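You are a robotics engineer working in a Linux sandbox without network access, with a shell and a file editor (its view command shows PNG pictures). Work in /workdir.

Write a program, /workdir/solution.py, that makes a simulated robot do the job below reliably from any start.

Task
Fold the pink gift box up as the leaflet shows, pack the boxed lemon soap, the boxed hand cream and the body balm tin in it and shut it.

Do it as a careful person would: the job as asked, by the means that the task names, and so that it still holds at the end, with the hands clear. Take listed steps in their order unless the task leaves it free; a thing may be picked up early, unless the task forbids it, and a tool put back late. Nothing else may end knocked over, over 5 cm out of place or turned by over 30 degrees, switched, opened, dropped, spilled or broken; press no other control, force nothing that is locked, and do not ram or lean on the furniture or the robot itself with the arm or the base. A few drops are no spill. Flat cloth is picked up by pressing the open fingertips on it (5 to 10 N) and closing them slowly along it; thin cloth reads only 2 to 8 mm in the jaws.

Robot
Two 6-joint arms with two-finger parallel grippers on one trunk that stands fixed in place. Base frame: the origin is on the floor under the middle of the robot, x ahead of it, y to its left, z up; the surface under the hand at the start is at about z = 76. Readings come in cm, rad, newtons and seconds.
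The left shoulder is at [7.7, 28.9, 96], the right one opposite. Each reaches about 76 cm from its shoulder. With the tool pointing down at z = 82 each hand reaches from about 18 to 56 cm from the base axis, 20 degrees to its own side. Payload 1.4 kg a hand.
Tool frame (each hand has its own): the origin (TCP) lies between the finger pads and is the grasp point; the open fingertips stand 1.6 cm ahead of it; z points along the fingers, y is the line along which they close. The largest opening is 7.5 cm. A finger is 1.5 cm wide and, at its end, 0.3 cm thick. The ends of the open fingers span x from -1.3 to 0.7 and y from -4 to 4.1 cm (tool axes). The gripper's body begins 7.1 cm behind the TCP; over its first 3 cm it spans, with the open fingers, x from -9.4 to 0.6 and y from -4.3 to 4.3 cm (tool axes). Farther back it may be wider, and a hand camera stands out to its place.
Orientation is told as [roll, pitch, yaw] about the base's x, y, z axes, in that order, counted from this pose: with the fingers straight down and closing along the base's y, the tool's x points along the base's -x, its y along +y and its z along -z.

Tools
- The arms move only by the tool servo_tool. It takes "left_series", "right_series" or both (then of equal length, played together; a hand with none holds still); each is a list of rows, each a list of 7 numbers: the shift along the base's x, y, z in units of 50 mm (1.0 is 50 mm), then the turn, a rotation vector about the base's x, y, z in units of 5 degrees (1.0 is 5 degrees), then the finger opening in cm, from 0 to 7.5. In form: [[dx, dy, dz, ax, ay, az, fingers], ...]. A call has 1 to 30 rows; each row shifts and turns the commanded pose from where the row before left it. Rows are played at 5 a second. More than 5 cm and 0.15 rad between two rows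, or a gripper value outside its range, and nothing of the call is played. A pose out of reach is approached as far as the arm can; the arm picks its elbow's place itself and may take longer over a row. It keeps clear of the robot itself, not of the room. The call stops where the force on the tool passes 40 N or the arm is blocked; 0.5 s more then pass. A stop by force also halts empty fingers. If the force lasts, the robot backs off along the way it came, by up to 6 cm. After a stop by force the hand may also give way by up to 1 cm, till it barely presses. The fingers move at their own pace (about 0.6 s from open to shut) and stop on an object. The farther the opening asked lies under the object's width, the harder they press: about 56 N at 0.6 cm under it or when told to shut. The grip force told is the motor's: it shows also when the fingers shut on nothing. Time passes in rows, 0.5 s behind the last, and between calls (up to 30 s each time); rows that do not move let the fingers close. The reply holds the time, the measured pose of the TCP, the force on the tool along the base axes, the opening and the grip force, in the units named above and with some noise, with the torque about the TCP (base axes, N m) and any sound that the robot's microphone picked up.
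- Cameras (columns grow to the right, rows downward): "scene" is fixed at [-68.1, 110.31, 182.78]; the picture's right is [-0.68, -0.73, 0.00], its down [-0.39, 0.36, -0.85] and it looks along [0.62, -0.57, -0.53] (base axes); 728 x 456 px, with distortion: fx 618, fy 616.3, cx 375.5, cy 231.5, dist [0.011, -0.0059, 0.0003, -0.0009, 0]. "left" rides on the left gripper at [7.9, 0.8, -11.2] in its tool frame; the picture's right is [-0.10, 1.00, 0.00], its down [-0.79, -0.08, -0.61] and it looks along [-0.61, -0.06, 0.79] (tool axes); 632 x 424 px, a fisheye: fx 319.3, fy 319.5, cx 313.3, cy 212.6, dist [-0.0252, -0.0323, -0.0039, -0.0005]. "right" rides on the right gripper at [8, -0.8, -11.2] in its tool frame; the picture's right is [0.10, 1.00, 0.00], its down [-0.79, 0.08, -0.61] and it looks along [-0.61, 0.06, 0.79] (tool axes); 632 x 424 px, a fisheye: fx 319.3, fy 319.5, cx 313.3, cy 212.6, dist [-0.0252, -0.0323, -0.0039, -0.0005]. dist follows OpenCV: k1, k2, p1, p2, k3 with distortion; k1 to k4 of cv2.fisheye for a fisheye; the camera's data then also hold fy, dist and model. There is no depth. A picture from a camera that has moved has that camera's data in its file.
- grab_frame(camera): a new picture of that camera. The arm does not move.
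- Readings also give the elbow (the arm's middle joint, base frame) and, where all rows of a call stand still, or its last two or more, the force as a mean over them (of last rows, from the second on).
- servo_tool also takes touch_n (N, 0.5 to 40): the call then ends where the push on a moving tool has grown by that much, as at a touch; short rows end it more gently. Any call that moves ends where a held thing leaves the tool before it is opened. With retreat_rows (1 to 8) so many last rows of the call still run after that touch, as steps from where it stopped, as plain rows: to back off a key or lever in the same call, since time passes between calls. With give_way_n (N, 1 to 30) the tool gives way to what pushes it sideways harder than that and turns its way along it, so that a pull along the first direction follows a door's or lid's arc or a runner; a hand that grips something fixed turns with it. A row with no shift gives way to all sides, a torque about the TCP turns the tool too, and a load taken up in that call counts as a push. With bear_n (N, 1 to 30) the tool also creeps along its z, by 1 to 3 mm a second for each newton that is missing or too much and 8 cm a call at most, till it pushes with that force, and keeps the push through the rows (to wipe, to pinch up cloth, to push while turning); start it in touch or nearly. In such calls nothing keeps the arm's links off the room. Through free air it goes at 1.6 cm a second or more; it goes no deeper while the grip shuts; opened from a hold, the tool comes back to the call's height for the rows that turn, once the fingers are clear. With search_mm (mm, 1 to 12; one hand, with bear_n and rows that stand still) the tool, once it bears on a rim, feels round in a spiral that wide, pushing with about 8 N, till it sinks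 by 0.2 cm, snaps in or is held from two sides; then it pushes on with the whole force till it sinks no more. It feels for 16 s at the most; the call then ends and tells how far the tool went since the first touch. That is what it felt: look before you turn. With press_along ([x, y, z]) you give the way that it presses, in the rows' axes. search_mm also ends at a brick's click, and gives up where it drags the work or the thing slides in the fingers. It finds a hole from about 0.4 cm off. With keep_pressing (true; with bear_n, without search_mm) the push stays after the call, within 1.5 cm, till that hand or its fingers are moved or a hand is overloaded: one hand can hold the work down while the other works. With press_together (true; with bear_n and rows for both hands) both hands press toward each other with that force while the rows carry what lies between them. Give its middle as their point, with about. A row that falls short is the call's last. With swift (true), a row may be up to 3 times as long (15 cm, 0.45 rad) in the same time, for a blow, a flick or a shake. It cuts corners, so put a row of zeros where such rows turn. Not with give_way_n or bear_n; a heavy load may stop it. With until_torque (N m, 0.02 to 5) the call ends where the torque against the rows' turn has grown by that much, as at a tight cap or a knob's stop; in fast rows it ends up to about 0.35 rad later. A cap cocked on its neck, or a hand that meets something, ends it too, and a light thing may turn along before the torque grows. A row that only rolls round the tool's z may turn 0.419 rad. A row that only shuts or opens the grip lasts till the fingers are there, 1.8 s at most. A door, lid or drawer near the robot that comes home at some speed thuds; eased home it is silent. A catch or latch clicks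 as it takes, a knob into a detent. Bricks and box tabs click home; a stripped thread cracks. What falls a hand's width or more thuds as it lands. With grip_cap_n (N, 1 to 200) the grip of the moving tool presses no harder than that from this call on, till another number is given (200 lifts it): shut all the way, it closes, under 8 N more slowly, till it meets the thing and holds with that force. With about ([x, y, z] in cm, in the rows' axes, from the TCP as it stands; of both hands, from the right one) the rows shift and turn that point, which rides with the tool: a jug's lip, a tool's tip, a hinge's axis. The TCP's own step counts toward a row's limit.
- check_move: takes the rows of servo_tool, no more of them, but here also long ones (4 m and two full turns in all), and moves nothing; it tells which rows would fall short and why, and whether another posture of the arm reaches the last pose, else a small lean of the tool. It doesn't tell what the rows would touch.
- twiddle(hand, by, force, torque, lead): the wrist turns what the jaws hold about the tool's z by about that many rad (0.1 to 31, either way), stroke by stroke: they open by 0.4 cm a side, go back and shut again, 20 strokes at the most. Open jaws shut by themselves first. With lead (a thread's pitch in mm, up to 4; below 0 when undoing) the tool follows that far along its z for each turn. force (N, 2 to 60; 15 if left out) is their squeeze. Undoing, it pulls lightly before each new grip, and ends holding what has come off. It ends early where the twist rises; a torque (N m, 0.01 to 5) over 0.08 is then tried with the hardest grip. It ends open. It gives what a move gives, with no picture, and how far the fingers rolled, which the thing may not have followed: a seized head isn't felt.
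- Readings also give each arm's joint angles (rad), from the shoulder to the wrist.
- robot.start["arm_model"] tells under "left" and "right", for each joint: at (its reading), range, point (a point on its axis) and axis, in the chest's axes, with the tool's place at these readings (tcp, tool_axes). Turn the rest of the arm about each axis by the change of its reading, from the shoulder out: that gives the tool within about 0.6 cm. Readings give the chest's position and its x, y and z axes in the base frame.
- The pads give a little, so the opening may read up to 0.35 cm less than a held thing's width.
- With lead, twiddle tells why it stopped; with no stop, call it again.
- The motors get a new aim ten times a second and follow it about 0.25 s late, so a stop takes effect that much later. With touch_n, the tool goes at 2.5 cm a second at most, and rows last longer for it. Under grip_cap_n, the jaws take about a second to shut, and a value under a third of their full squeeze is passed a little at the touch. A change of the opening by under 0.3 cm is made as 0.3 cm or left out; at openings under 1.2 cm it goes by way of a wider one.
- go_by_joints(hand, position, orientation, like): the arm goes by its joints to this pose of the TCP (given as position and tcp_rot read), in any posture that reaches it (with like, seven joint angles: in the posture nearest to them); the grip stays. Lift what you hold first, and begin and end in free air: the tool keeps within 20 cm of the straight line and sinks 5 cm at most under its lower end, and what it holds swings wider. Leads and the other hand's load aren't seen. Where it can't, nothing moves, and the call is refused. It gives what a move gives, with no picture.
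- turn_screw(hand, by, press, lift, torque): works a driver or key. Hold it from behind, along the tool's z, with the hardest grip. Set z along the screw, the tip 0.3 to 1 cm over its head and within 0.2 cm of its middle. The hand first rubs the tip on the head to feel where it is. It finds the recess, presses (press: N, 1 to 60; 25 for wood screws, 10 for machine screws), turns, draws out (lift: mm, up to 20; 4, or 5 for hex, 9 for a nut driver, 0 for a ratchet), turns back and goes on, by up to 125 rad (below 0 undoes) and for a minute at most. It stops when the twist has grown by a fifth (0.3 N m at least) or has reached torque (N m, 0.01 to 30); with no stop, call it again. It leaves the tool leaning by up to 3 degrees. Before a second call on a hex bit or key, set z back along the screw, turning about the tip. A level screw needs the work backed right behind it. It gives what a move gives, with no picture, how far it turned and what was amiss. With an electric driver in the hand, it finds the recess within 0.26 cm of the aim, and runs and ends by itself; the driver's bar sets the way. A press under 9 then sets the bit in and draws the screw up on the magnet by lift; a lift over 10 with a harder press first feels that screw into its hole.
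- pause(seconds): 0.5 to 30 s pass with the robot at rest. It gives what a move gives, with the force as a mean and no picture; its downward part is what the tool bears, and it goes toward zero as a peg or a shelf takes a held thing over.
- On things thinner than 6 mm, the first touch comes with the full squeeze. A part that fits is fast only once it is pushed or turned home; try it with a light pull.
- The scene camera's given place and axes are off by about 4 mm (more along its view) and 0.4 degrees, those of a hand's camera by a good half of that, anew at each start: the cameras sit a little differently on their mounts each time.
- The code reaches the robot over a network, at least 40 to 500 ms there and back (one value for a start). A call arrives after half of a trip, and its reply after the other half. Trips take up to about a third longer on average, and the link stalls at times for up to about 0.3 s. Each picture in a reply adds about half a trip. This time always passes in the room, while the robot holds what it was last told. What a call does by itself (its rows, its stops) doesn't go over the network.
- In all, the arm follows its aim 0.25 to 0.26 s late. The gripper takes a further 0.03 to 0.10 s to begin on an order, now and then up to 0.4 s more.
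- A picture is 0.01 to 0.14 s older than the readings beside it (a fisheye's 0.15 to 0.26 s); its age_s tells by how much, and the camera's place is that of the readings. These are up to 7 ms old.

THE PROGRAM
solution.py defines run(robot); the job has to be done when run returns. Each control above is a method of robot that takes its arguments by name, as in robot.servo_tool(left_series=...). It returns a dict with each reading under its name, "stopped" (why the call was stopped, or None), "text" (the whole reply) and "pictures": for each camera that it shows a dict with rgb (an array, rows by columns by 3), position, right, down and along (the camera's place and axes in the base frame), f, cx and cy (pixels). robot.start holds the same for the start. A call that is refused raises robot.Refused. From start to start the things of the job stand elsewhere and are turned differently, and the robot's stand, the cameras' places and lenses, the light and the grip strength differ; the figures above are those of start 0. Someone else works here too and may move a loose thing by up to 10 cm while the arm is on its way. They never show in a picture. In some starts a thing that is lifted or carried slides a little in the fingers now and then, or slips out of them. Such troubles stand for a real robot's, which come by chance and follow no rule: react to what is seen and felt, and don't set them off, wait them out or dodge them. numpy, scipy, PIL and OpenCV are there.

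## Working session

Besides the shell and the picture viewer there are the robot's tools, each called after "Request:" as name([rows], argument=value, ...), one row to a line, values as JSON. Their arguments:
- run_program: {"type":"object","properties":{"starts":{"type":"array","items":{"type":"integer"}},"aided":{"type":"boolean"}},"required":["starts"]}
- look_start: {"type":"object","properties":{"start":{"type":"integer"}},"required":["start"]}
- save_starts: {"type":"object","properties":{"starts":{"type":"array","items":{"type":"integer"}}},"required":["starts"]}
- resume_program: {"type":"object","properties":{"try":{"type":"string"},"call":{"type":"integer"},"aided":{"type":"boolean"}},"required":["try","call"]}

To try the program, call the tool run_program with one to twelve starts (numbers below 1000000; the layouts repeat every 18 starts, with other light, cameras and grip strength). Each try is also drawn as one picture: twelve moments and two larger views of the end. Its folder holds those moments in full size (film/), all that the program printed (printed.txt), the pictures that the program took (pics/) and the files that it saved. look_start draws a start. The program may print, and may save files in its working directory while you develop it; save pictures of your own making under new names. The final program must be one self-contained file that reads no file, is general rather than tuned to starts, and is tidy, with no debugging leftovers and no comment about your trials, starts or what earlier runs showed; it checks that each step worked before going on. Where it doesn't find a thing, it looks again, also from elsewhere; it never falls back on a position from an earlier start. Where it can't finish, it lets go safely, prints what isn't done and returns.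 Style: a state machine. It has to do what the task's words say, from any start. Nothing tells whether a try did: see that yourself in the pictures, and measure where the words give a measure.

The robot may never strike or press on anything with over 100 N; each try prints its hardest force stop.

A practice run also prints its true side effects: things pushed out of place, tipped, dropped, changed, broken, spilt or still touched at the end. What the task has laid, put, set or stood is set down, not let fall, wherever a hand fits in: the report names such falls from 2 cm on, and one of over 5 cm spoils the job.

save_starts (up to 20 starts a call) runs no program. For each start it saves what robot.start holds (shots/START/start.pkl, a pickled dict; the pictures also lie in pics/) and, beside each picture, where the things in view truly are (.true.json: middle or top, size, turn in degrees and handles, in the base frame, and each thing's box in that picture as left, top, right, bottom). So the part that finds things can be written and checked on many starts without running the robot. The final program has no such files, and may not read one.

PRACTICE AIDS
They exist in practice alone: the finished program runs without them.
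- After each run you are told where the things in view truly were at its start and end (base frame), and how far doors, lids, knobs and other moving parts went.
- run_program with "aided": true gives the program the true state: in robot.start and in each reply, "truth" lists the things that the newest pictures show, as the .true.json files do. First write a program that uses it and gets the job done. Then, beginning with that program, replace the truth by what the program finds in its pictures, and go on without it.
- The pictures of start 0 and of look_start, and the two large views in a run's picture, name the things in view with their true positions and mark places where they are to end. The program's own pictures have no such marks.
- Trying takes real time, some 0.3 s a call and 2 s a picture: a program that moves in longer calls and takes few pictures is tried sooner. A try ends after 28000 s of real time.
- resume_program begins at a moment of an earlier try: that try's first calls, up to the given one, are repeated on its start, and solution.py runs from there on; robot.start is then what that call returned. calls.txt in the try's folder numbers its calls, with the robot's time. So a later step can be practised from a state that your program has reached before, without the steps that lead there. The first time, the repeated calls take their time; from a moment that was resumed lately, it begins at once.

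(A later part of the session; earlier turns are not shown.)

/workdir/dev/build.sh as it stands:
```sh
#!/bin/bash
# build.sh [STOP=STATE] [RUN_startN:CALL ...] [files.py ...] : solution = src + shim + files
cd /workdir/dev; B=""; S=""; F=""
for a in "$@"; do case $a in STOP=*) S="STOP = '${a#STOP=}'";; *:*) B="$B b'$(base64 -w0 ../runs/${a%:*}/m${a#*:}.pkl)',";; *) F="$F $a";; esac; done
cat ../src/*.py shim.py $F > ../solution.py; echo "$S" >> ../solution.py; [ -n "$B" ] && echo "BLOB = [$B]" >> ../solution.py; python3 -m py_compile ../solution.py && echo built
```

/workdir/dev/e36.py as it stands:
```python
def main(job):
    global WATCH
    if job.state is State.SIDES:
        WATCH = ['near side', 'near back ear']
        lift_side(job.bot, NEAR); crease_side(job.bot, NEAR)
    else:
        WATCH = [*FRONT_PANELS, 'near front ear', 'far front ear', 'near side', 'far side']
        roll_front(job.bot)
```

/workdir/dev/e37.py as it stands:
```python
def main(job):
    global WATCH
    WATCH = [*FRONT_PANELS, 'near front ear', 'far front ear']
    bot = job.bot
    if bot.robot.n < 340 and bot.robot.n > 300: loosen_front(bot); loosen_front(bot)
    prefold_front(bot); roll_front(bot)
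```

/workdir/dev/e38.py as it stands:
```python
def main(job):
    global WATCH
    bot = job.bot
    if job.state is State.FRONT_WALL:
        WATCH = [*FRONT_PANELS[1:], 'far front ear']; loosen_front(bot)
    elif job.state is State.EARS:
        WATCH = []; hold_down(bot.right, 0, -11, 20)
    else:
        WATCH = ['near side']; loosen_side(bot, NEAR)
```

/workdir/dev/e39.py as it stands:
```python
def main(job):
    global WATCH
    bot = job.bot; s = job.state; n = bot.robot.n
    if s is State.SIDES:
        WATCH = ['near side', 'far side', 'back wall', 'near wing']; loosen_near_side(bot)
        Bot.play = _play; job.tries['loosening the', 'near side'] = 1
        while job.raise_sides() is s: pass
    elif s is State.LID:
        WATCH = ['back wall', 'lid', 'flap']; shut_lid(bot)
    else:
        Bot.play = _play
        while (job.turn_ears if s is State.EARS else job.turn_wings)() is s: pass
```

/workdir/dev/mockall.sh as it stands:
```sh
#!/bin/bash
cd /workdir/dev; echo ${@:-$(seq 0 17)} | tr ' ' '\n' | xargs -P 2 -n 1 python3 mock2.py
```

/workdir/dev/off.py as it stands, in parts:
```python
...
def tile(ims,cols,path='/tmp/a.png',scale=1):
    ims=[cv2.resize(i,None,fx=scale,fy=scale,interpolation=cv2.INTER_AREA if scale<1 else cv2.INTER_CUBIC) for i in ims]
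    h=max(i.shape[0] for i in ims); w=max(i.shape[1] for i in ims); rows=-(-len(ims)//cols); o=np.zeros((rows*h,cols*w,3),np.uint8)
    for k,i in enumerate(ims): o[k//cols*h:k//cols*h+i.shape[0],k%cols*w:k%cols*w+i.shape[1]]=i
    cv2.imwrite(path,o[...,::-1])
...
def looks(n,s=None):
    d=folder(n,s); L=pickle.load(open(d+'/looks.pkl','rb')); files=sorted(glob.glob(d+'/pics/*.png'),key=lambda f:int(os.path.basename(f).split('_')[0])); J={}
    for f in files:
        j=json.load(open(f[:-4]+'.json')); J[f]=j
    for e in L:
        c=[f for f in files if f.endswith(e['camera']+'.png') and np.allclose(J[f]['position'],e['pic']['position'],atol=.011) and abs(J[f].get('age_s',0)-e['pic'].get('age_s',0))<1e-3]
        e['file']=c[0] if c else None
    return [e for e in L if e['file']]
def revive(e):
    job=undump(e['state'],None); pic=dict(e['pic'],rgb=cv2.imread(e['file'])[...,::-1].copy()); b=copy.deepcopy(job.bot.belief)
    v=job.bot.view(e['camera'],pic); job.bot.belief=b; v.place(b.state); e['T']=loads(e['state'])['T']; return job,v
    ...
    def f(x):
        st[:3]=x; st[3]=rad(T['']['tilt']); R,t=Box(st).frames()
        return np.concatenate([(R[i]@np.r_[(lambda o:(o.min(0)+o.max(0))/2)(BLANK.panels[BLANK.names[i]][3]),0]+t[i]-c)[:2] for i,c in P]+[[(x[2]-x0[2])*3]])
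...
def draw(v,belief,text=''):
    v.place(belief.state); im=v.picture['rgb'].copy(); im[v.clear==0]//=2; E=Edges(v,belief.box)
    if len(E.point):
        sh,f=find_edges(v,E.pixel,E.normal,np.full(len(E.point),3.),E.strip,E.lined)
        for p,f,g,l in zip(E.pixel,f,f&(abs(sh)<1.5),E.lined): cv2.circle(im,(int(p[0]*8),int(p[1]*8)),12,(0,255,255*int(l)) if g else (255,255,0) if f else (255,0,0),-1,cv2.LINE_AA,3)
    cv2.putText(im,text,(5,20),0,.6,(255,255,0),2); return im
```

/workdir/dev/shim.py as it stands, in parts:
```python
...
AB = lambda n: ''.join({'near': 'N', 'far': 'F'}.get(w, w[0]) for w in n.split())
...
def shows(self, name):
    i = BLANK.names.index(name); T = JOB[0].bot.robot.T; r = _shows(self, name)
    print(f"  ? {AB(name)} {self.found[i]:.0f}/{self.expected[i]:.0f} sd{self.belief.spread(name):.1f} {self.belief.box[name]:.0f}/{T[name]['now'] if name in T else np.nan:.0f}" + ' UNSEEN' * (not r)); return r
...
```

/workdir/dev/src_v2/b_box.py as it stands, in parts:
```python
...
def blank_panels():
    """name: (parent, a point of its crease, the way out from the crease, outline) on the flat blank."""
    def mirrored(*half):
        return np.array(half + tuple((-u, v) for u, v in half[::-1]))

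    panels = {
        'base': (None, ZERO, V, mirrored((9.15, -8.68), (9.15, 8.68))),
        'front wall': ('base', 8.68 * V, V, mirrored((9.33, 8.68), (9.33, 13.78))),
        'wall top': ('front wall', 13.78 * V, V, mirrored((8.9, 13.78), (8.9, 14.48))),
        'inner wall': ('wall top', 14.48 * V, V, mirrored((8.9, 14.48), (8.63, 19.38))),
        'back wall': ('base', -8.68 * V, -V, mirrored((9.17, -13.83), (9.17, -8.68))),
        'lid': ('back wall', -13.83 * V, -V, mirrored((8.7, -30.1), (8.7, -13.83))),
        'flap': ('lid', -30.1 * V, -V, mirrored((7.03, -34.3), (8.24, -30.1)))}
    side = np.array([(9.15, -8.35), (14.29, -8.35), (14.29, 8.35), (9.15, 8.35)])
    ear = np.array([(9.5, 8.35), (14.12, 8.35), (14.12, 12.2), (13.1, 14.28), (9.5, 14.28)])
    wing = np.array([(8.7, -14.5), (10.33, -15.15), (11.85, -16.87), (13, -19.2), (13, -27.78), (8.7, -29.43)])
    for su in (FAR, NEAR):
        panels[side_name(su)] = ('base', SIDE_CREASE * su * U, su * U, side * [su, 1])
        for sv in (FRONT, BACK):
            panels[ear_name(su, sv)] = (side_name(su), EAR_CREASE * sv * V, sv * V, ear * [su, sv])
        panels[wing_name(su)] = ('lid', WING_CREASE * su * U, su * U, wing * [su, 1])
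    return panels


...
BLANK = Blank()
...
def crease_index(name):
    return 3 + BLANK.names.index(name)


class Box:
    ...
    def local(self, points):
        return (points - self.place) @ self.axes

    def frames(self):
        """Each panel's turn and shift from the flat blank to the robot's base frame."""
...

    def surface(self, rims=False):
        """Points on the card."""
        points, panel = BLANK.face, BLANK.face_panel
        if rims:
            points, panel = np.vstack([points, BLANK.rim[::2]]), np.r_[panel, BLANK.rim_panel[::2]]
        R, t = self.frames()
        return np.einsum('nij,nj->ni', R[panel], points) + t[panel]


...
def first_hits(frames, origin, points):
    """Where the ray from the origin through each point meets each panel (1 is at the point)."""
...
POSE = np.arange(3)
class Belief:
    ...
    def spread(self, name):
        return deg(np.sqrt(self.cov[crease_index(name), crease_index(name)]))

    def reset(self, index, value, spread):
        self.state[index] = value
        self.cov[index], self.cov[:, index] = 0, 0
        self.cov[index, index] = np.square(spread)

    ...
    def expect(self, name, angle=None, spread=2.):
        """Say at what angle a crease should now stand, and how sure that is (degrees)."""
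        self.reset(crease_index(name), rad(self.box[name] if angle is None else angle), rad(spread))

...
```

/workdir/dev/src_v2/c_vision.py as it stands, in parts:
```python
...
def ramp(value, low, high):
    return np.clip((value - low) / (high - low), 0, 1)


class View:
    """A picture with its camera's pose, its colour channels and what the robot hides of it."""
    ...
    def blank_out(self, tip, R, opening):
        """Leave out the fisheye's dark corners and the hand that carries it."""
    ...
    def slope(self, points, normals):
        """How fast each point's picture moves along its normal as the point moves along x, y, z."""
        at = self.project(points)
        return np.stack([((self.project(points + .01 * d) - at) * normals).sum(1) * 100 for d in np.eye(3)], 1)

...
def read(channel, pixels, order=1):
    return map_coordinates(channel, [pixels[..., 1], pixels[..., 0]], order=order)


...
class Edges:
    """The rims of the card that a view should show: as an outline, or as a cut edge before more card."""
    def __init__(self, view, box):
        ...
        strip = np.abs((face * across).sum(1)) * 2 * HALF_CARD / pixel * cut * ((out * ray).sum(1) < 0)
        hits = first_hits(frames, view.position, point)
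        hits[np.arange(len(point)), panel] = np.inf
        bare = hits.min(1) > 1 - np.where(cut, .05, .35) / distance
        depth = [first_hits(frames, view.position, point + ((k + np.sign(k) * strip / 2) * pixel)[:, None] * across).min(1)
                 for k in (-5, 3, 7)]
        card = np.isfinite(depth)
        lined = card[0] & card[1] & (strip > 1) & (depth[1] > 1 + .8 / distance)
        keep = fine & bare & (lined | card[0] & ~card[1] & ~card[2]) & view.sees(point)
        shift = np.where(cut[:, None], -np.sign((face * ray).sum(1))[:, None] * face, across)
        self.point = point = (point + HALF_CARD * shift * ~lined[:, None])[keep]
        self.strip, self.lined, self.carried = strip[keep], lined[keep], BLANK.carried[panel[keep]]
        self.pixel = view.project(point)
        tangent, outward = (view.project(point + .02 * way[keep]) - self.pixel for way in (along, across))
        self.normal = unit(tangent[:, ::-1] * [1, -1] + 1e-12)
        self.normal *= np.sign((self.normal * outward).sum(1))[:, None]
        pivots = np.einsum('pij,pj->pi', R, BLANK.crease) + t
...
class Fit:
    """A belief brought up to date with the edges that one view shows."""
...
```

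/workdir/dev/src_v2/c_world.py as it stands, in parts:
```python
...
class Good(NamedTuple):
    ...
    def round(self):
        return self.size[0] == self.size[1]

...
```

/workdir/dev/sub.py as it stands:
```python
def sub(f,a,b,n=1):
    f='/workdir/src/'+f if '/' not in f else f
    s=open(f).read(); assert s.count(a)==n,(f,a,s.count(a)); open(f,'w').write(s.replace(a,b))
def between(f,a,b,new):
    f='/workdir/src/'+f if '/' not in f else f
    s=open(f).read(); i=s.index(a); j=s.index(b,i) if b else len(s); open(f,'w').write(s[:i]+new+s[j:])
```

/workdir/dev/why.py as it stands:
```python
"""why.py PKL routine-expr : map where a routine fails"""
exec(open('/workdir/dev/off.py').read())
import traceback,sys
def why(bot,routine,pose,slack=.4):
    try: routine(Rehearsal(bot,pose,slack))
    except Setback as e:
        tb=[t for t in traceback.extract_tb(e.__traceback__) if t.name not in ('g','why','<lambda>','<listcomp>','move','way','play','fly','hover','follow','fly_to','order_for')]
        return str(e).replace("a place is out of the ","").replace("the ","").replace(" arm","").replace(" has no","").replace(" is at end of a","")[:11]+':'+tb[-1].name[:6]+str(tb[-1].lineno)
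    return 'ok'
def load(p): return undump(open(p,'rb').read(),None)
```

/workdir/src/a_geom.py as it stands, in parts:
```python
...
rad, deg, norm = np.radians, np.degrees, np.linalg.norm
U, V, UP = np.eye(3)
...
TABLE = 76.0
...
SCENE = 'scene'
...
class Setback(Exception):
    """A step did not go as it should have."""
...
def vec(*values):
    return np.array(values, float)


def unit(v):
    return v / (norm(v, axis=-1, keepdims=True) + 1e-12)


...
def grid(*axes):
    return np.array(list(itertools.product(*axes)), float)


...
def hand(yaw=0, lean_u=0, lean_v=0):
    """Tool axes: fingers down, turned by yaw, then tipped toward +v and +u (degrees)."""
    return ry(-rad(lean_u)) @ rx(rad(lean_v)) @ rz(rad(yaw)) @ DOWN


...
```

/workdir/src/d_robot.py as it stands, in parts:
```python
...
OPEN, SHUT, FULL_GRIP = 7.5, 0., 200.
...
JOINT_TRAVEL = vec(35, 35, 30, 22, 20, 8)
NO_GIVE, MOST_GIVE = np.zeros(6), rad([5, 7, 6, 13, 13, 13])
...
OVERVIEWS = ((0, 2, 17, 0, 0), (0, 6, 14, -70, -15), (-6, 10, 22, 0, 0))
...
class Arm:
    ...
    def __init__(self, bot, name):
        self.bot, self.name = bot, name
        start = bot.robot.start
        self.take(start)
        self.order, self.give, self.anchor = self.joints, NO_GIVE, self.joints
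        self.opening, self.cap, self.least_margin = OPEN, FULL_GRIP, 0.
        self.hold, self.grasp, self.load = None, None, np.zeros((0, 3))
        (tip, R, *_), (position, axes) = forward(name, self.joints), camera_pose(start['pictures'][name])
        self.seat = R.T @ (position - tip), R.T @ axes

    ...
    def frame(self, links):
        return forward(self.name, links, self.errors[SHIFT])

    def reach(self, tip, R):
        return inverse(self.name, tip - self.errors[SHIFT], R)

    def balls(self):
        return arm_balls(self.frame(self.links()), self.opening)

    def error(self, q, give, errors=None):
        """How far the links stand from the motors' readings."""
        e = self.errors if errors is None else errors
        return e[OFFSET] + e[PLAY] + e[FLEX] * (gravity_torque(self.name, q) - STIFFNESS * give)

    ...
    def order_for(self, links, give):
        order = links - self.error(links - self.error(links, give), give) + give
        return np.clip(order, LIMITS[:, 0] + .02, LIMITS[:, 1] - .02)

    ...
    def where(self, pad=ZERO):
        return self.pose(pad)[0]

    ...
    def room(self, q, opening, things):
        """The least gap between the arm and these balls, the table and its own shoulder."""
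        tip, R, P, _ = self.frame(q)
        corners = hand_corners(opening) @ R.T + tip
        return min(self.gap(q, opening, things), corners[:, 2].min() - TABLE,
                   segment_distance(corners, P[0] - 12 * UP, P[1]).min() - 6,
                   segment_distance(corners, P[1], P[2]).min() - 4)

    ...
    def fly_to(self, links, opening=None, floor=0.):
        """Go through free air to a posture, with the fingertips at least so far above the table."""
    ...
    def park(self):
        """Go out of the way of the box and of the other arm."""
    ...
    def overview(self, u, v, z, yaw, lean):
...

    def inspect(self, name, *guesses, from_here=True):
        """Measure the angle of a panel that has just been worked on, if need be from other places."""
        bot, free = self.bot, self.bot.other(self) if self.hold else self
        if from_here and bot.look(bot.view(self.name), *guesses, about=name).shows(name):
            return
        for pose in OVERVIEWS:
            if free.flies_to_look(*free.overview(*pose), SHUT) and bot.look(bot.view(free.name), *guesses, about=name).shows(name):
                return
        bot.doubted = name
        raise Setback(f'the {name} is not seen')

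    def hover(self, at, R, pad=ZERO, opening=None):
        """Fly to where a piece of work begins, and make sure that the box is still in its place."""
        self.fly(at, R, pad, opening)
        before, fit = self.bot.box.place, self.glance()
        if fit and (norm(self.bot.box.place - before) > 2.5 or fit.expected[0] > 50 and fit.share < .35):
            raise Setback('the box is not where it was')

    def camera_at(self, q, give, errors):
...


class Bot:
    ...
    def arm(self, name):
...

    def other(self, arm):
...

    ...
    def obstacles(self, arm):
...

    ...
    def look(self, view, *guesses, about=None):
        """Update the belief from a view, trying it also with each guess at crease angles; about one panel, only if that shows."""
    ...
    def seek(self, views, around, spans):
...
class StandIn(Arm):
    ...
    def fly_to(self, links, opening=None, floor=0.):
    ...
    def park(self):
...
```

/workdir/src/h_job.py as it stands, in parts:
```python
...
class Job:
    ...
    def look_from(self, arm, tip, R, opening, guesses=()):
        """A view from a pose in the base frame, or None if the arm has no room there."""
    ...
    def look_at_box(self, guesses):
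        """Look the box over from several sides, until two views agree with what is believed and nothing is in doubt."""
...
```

```bash
cd /workdir/dev; export OMP_NUM_THREADS=1; python3 - <<'E'
from sub import *
between('d_robot.py','    def inspect(self, name, *guesses, from_here=True):','    def hover(','''    def viewpoints(self, name):
        """Postures in which the hand's camera should show the angle of a panel, the best first."""
        bot, box, index, rated = self.bot, self.bot.box, crease_index(name), []
        view = View(self.name, bot.robot.start['pictures'][self.name], bot.gains[self.name], bot.other(self).balls())
        view.position, view.axes = self.camera_at(self.joints, NO_GIVE, self.errors)
        view.blank_out(*self.frame(self.joints + self.error(self.joints, NO_GIVE))[:2], SHUT)
        things, middle = bot.obstacles(self), box.middle(name)
        for angles, spot in itertools.product(grid(range(-90, 91, 45), (0, 25), (-30, 0, 30)), ((2, 0, 9), (6, 0, 13))):
            links, margin = self.reach(middle - hand(*angles) @ spot, hand(*angles))
            if margin > .15 and self.room(links, OPEN, things) > 3:
                view.position, view.axes = self.camera_at(self.order_for(links, NO_GIVE), NO_GIVE, self.errors)
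                edges = Edges(view, box)
                slopes = np.abs((edges.motion[:, index] * view.slope(edges.point, edges.normal)).sum(1))
                worth = np.minimum(slopes, 40) @ np.where(edges.lined, .6, 1) * ramp(len(slopes), 25, 80)
                rated.append((worth / (1 + np.abs(links - self.joints) @ JOINT_TRAVEL / 120), links))
        return [links for worth, links in sorted(rated, key=lambda pair: -pair[0]) if worth > 50]

    def inspect(self, name, *guesses, from_here=True):
        """Measure the angle of a panel that has just been worked on, if need be from other places."""
        bot, free = self.bot, self.bot.other(self) if self.hold else self
        if from_here and bot.look(bot.view(self.name), *guesses, about=name).shows(name):
            return
        for links in free.viewpoints(name)[:9:3]:
            free.fly_to(links, SHUT)
            if bot.look(bot.view(free.name), *guesses, about=name).shows(name):
                return
        bot.doubted = name
        raise Setback(f'the {name} is not seen')

''')
sub('b_box.py','''    def surface(self, rims=False):''','''    def middle(self, name):
        (R, t), i = self.frames(), BLANK.names.index(name)
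        return R[i] @ BLANK.rim[BLANK.rim_panel == i].mean(0) + t[i]

    def surface(self, rims=False):''')
E
cat > /tmp/t3.py <<'E'
exec(open('/workdir/dev/why.py').read())
import time
def show(p,arm,name,**ang):
    job=load(p); bot=job.bot
    class R: start=pickle.load(open('/workdir/shots/12/start.pkl','rb'))
    bot.robot=R
    for k,a in ang.items(): bot.belief.expect(k.replace('_',' '),a,3)
    a=bot.arm(arm); t=time.time(); V_=a.viewpoints(name); print(name,arm,len(V_),'%.1fs'%(time.time()-t))
    view=View(a.name,R.start['pictures'][a.name],bot.gains[a.name],bot.other(a).balls())
    view.position, view.axes = a.camera_at(a.joints, NO_GIVE, a.errors); view.blank_out(*a.frame(a.joints + a.error(a.joints, NO_GIVE))[:2], SHUT)
    for q in V_[:9:3]:
        tip,Rr,*_=a.frame(q); view.position,view.axes=a.camera_at(a.order_for(q,NO_GIVE),NO_GIVE,a.errors); E=Edges(view,bot.box); i=BLANK.names.index(name)
        print('  ',bot.box.local(tip).round(),Rr[:,2].round(2),Rr[:,0].round(1),len(E.point),E.carried[:,i].sum(),(E.carried[:,i]*E.lined).sum())
p='/workdir/runs/079_start30/end.pkl'
show(p,'right','near wing');show(p,'right','far wing',far_wing=90)
p='/workdir/runs/078_start19/end.pkl'
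show(p,'right','far back ear');show(p,'right','near back ear');
p='/workdir/runs/078_start19/m405.pkl'
p='/workdir/runs/066_start27/m368.pkl'
show(p,'left','far front ear');show(p,'left','near front ear');show(p,'left','inner wall',front_wall=12)
E
python3 /tmp/t3.py
```

```text
near wing right 6 0.1s
   [ -6. -16.  26.] [-0.    0.5  -0.87] [-0.7 -0.6 -0.4] 366 32.0 0.0
   [-10. -19.  25.] [ 0.37  0.5  -0.78] [ 0.2 -0.9 -0.5] 166 22.0 0.0
far wing right 11 0.2s
   [  5. -12.  31.] [ 0.42  0.   -0.91] [-0.6 -0.7 -0.3] 255 27.0 0.0
   [ 11. -20.  24.] [ 0.37  0.5  -0.78] [-0.8  0.6  0. ] 154 28.0 0.0
   [ 10. -19.  25.] [ 0.37  0.5  -0.78] [-0.9  0.  -0.4] 162 18.0 0.0
far back ear right 40 0.6s
   [ 5. -8. 12.] [ 0.42 -0.   -0.91] [-0.9 -0.  -0.4] 137 15.0 8.0
   [ 5. -6. 17.] [ 0.37 -0.5  -0.78] [-0.5  0.6 -0.6] 137 14.0 8.0
   [  8. -13.  11.] [-0.    0.5  -0.87] [-1. -0.  0.] 125 23.0 15.0
near back ear right 26 0.4s
   [-0. -9. 15.] [-0. -0. -1.] [-1. -0.  0.] 225 9.0 9.0
   [-5. -7. 11.] [-0. -0. -1.] [-0.7 -0.7  0. ] 224 9.0 9.0
   [-6. -6. 11.] [-0. -0. -1.] [ 0. -1.  0.] 119 10.0 9.0
far front ear left 27 0.4s
   [ 5.  8. 12.] [ 0.42 -0.   -0.91] [-0.9 -0.  -0.4] 132 15.0 8.0
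   [ 1.  2. 15.] [ 0.42 -0.   -0.91] [-0.  1. -0.] 136 18.0 10.0
   [ 5.  4. 16.] [ 0.42 -0.   -0.91] [-0.6  0.7 -0.3] 217 17.0 9.0
near front ear left 27 0.4s
   [-5.  7. 12.] [ 0. -0. -1.] [-0.7  0.7 -0. ] 176 9.0 9.0
   [-5.  8. 12.] [-0.  0. -1.] [-1.  0.  0.] 285 9.0 9.0
   [-9.  7. 12.] [ 0.42 -0.   -0.91] [-0.6  0.7 -0.3] 241 9.0 9.0
inner wall left 31 0.5s
   [-0. 19. 11.] [-0.   -0.5  -0.87] [-0.   0.9 -0.5] 173 33.0 0.0
   [-2. 19. 10.] [ 0.37 -0.5  -0.78] [-0.5  0.6 -0.6] 211 32.0 0.0
   [-4. 14. 10.] [ 0.42  0.   -0.91] [-0.  1.  0.] 135 33.0 0.0
```

```bash
cd /workdir/dev; export OMP_NUM_THREADS=1; python3 - <<'E'
from sub import *
between('h_job.py','    def look_at_box(self, guesses):','    # ------------------------------------------------------------ placing','''    def look_at_box(self, guesses):
        """Look the box over from several sides until two views agree with what is believed, then look at what is in doubt."""
        bot, agreed = self.bot, 0
        for pose, arm in itertools.product(OVERVIEWS, bot.arms):
            if agreed < 2:
                bot.other(arm).park()
                view = self.look_from(arm, *arm.overview(*pose), SHUT, guesses)
                agreed += bool(view and view.fit.sound)
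        if not agreed:
            views = [bot.view(camera) for camera in (SCENE, *HANDS)]
            bot.belief.reset(POSE, bot.seek(views, vec(35, -5, 0), (18, 26, rad(60))), (3, 3, .1))
            raise Setback('the box is not seen')
        for arm in bot.arms:
            if bot.doubted:
                bot.other(arm).park()
                bot.doubted = None if arm.looks_at(bot.doubted, guesses) else bot.doubted
        bot.doubted = None

''')
between('d_robot.py','    def inspect(self, name, *guesses, from_here=True):','    def hover(','''    def looks_at(self, name, guesses):
        """Look at a panel from the best places until it shows, and tell whether it did."""
        for links in self.viewpoints(name)[:9:3]:
            self.fly_to(links, SHUT)
            if self.bot.look(self.bot.view(self.name), *guesses, about=name).shows(name):
                return True
        return False

    def inspect(self, name, *guesses, from_here=True):
        """Measure the angle of a panel that has just been worked on, if need be from other places."""
        bot, free = self.bot, self.bot.other(self) if self.hold else self
        if not (from_here and bot.look(bot.view(self.name), *guesses, about=name).shows(name) or free.looks_at(name, guesses)):
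            bot.doubted = name
            raise Setback(f'the {name} is not seen')

''')
E
cat > /tmp/t2.py <<'E'
exec(open('/workdir/dev/off.py').read())
ims=[]
for s,calls in ((21,(516,519)),(29,(668,672))):
    for e in looks(66,s):
        if e['call'] in calls:
            job,v=revive(e); f=Fit(v,job.bot.belief); ims.append(draw(v,f.belief,str(e['call'])))
tile(ims,2)
E
python3 /tmp/t2.py
```

```text
(no output)
```

View /tmp/a.png

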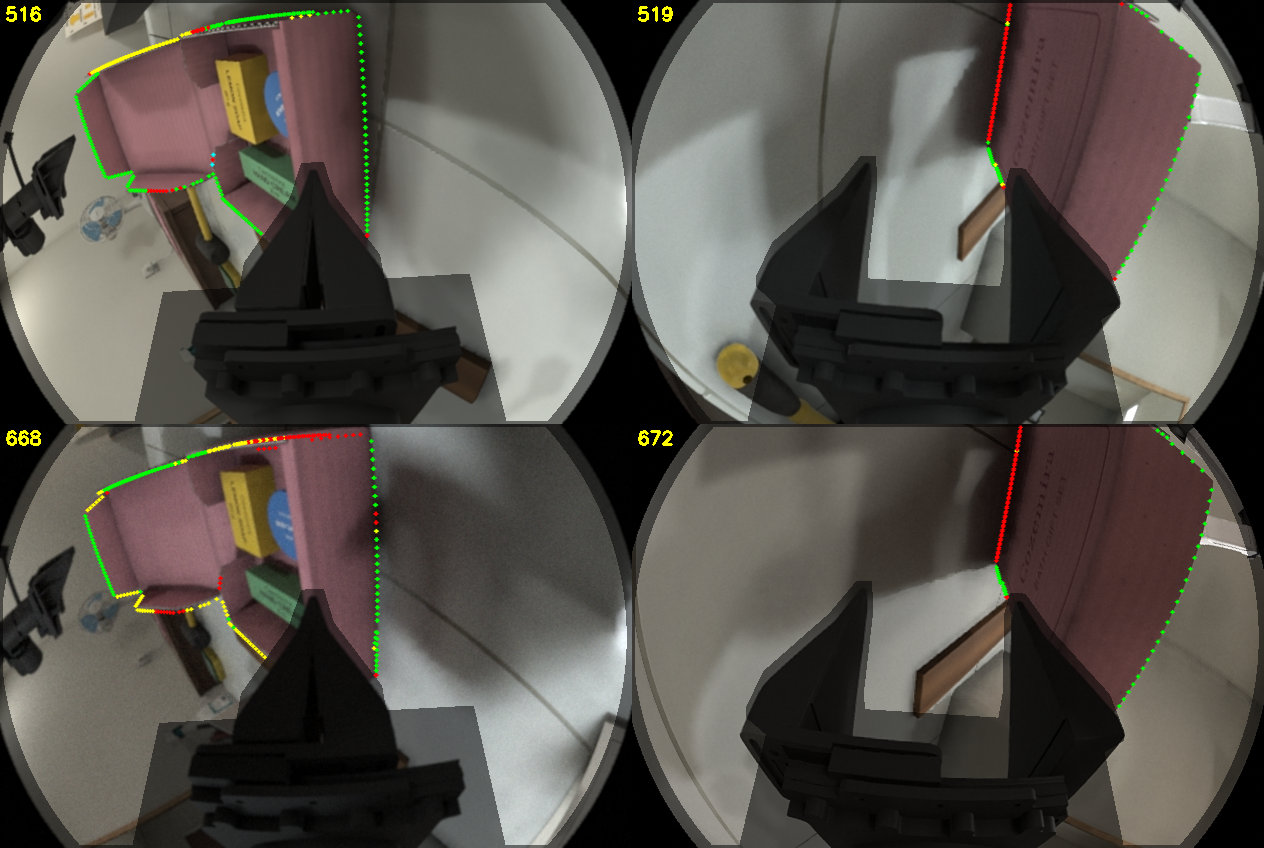

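```bash
cd /workdir/dev; export OMP_NUM_THREADS=1; python3 - <<'E'
from sub import *
sub('c_vision.py',"""        keep = fine & bare & (lined""","""        shaded = ~cut & (point[:, 2] < TABLE + .5) & (first_hits(frames, box.place + 500 * UP, point + across * (U + V)).min(1) < .999)
        keep = fine & bare & ~shaded & (lined""")
E
cat > /tmp/t2.py <<'E'
exec(open('/workdir/dev/off.py').read())
for s in (21,29):
    out=[]
    for e in looks(66,s)[8:]:
        job,v=revive(e); f=Fit(v,job.bot.belief); out.append(f"{e['call']}:{f.found[0]:.0f}/{f.expected[0]:.0f}"+'!'*int(f.share<.6))
    print(*out)
E
python3 /tmp/t2.py; ./build.sh; ./mockall.sh 3 9
```

```text
16:141/145 18:102/107 24:101/104 26:104/112 32:96/102 34:94/98 44:85/87 46:90/95 57:87/89 60:158/169 63:105/106 75:105/106 77:81/83 86:57/83 90:106/113 101:105/112 104:90/116 117:101/104 119:96/111 132:100/102 135:116/127 141:168/196 144:137/150 146:91/114 156:100/102 159:101/128 162:120/122 177:112/119 179:49/70 188:52/71 192:95/119 203:97/115 206:137/162 209:83/120 218:174/216 220:119/122 232:80/109 239:198/204 242:168/188 244:176/190 247:99/116 256:240/252 258:117/126 269:114/141 272:186/229 282:128/161 284:156/204 294:124/160 297:133/139 300:186/213 315:234/275 317:273/296 348:148/167 352:125/130 359:121/125 361:176/196 373:169/186 375:207/225 386:117/139 391:54/73 394:67/87 405:291/328 407:157/175 417:323/419 426:149/160 429:163/171 432:189/210 440:121/134 442:113/202! 450:237/275 455:188/213 458:153/180 467:82/110 474:75/94 477:128/169 486:181/191 494:169/192 497:126/138 505:222/263 513:222/253 516:206/295 519:51/116! 544:140/231 547:153/319! 551:0/128! 558:166/173 561:160/195
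16:82/93 18:97/104 24:103/111 26:80/96 37:81/86 40:166/171 43:102/103 58:97/105 60:82/84 69:57/82 73:99/108 82:99/105 85:88/106 98:94/101 101:103/106 111:102/107 114:88/107 130:155/176 133:133/145 136:108/118 139:118/125 154:104/119 156:46/63 165:72/91 169:81/125 181:78/127 184:150/179 187:46/121! 196:168/178 199:142/152 202:162/162 205:80/114 214:160/210 221:191/199 224:166/176 227:153/153 230:116/121 242:72/105 249:188/199 252:180/198 254:175/195 257:71/108 267:224/258 269:115/123 280:109/139 287:204/219 290:171/193 292:152/222 304:122/164 306:157/217 317:136/168 320:127/142 323:187/234 336:228/282 338:206/304 371:77/140! 373:148/239 410:247/287 413:175/193 415:96/135 424:99/139 427:118/141 430:142/268! 465:125/139 469:132/135 474:124/128 476:181/200 485:192/213 487:169/226 498:117/131 504:50/70 507:76/86 518:295/317 525:159/169 528:113/166 530:156/200 539:56/91 541:109/151 551:254/296 559:165/187 562:165/180 565:147/200 574:98/124 576:102/179! 585:215/242 590:132/191 593:125/146 604:86/121 612:94/112 614:51/103! 624:152/172 632:118/165 635:125/172 645:200/281 653:211/283 655:190/214 665:189/209 668:151/304! 672:46/106! 697:179/241
built
3 ok END DONE calls 459 sim 836 real 14
9 ok Stopped: shutting the lid was tried 3 times. Not done: the lid is shut.
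END LID calls 563 sim 1008 real 39
```

```bash
cd /workdir/dev; export OMP_NUM_THREADS=1; python3 - <<'E'
from sub import *
sub('c_vision.py',"""        shaded = ~cut & (point[:, 2] < TABLE + .5) & (first_hits(frames, box.place + 500 * UP, point + across * (U + V)).min(1) < .999)
""","""        roofed = first_hits(frames, box.place + 500 * UP, point - 2 * unit(ray * (U + V))).min(1) < .999
        shaded = roofed & ~cut & (point[:, 2] < TABLE + .5)
""")
E
cat >> mock_extra.py <<'E'
_vi = View.__init__
def vi(s, camera, picture, *a):
    _vi(s, camera, picture, *a)
    if picture.get('mock'): s.pink[:] = 1
View.__init__ = vi
E
python3 /tmp/t2.py | tr ' ' '\n' | grep '!\|^519\|^672' | tr '\n' ' '; ./build.sh; ./mockall.sh 3 9
```

```text
442:116/200! 519:49/55 547:115/282! 551:57/183! 187:46/121! 371:77/140! 614:51/103! 632:50/138! 668:152/305! 672:46/48 built
3 ok END DONE calls 459 sim 836 real 16
9 ok END DONE calls 497 sim 907 real 40
```

```bash
cd /workdir/dev; export OMP_NUM_THREADS=1; cat > /tmp/t2.py <<'E'
exec(open('/workdir/dev/off.py').read())
ims=[]
for s,calls in ((21,(442,)),(29,(187,371,614,632,668))):
    for e in looks(66,s):
        if e['call'] in calls:
            job,v=revive(e); f=Fit(v,job.bot.belief); ims.append(draw(v,f.belief,str(e['call'])))
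            T=e['T']; print(e['call'],[(AB(n),round(job.bot.box[n]),round(job.bot.belief.spread(n),1),round(f.belief.box[n]),round(T[n]['now'])) for n in BLANK.names[1:] if n in T and max(abs(f.belief.box[n]-T[n]['now']),abs(job.bot.box[n]-T[n]['now']))>2.5], round(f.belief.box['base'],1),T['']['tilt'])
tile(ims,3,scale=.8)
E
python3 /tmp/t2.py
```

```text
442 [('wt', 79, np.float64(6.6), 79, 86), ('bw', 34, np.float64(1.0), 33, 36), ('l', 2, np.float64(0.7), 2, -2), ('f', -1, np.float64(1.0), -1, -6), ('Nw', 98, np.float64(7.2), 98, 89)] -0.0 0
187 [('Nfe', -33, np.float64(6.1), -24, -12), ('Nbe', -17, np.float64(0.9), -17, -12)] 0.0 0
371 [('fw', 90, np.float64(5.5), 90, 52), ('wt', 78, np.float64(5.5), 78, 37), ('iw', 102, np.float64(5.5), 102, 74)] -0.1 0
614 [('wt', 67, np.float64(4.6), 67, 86), ('iw', 96, np.float64(11.6), 96, 93), ('Ffe', 81, np.float64(1.8), 81, 90), ('Nfe', 80, np.float64(3.7), 80, 90)] 0.0 0
632 [('wt', 67, np.float64(4.6), 67, 86), ('iw', 96, np.float64(11.6), 96, 93), ('Ffe', 83, np.float64(0.6), 83, 90), ('Nfe', 85, np.float64(1.1), 85, 90)] 0.0 0
668 [('wt', 67, np.float64(4.8), 67, 86), ('iw', 96, np.float64(11.7), 96, 94), ('Ffe', 83, np.float64(0.6), 83, 90), ('Nfe', 86, np.float64(0.8), 86, 90)] 0.0 0
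```

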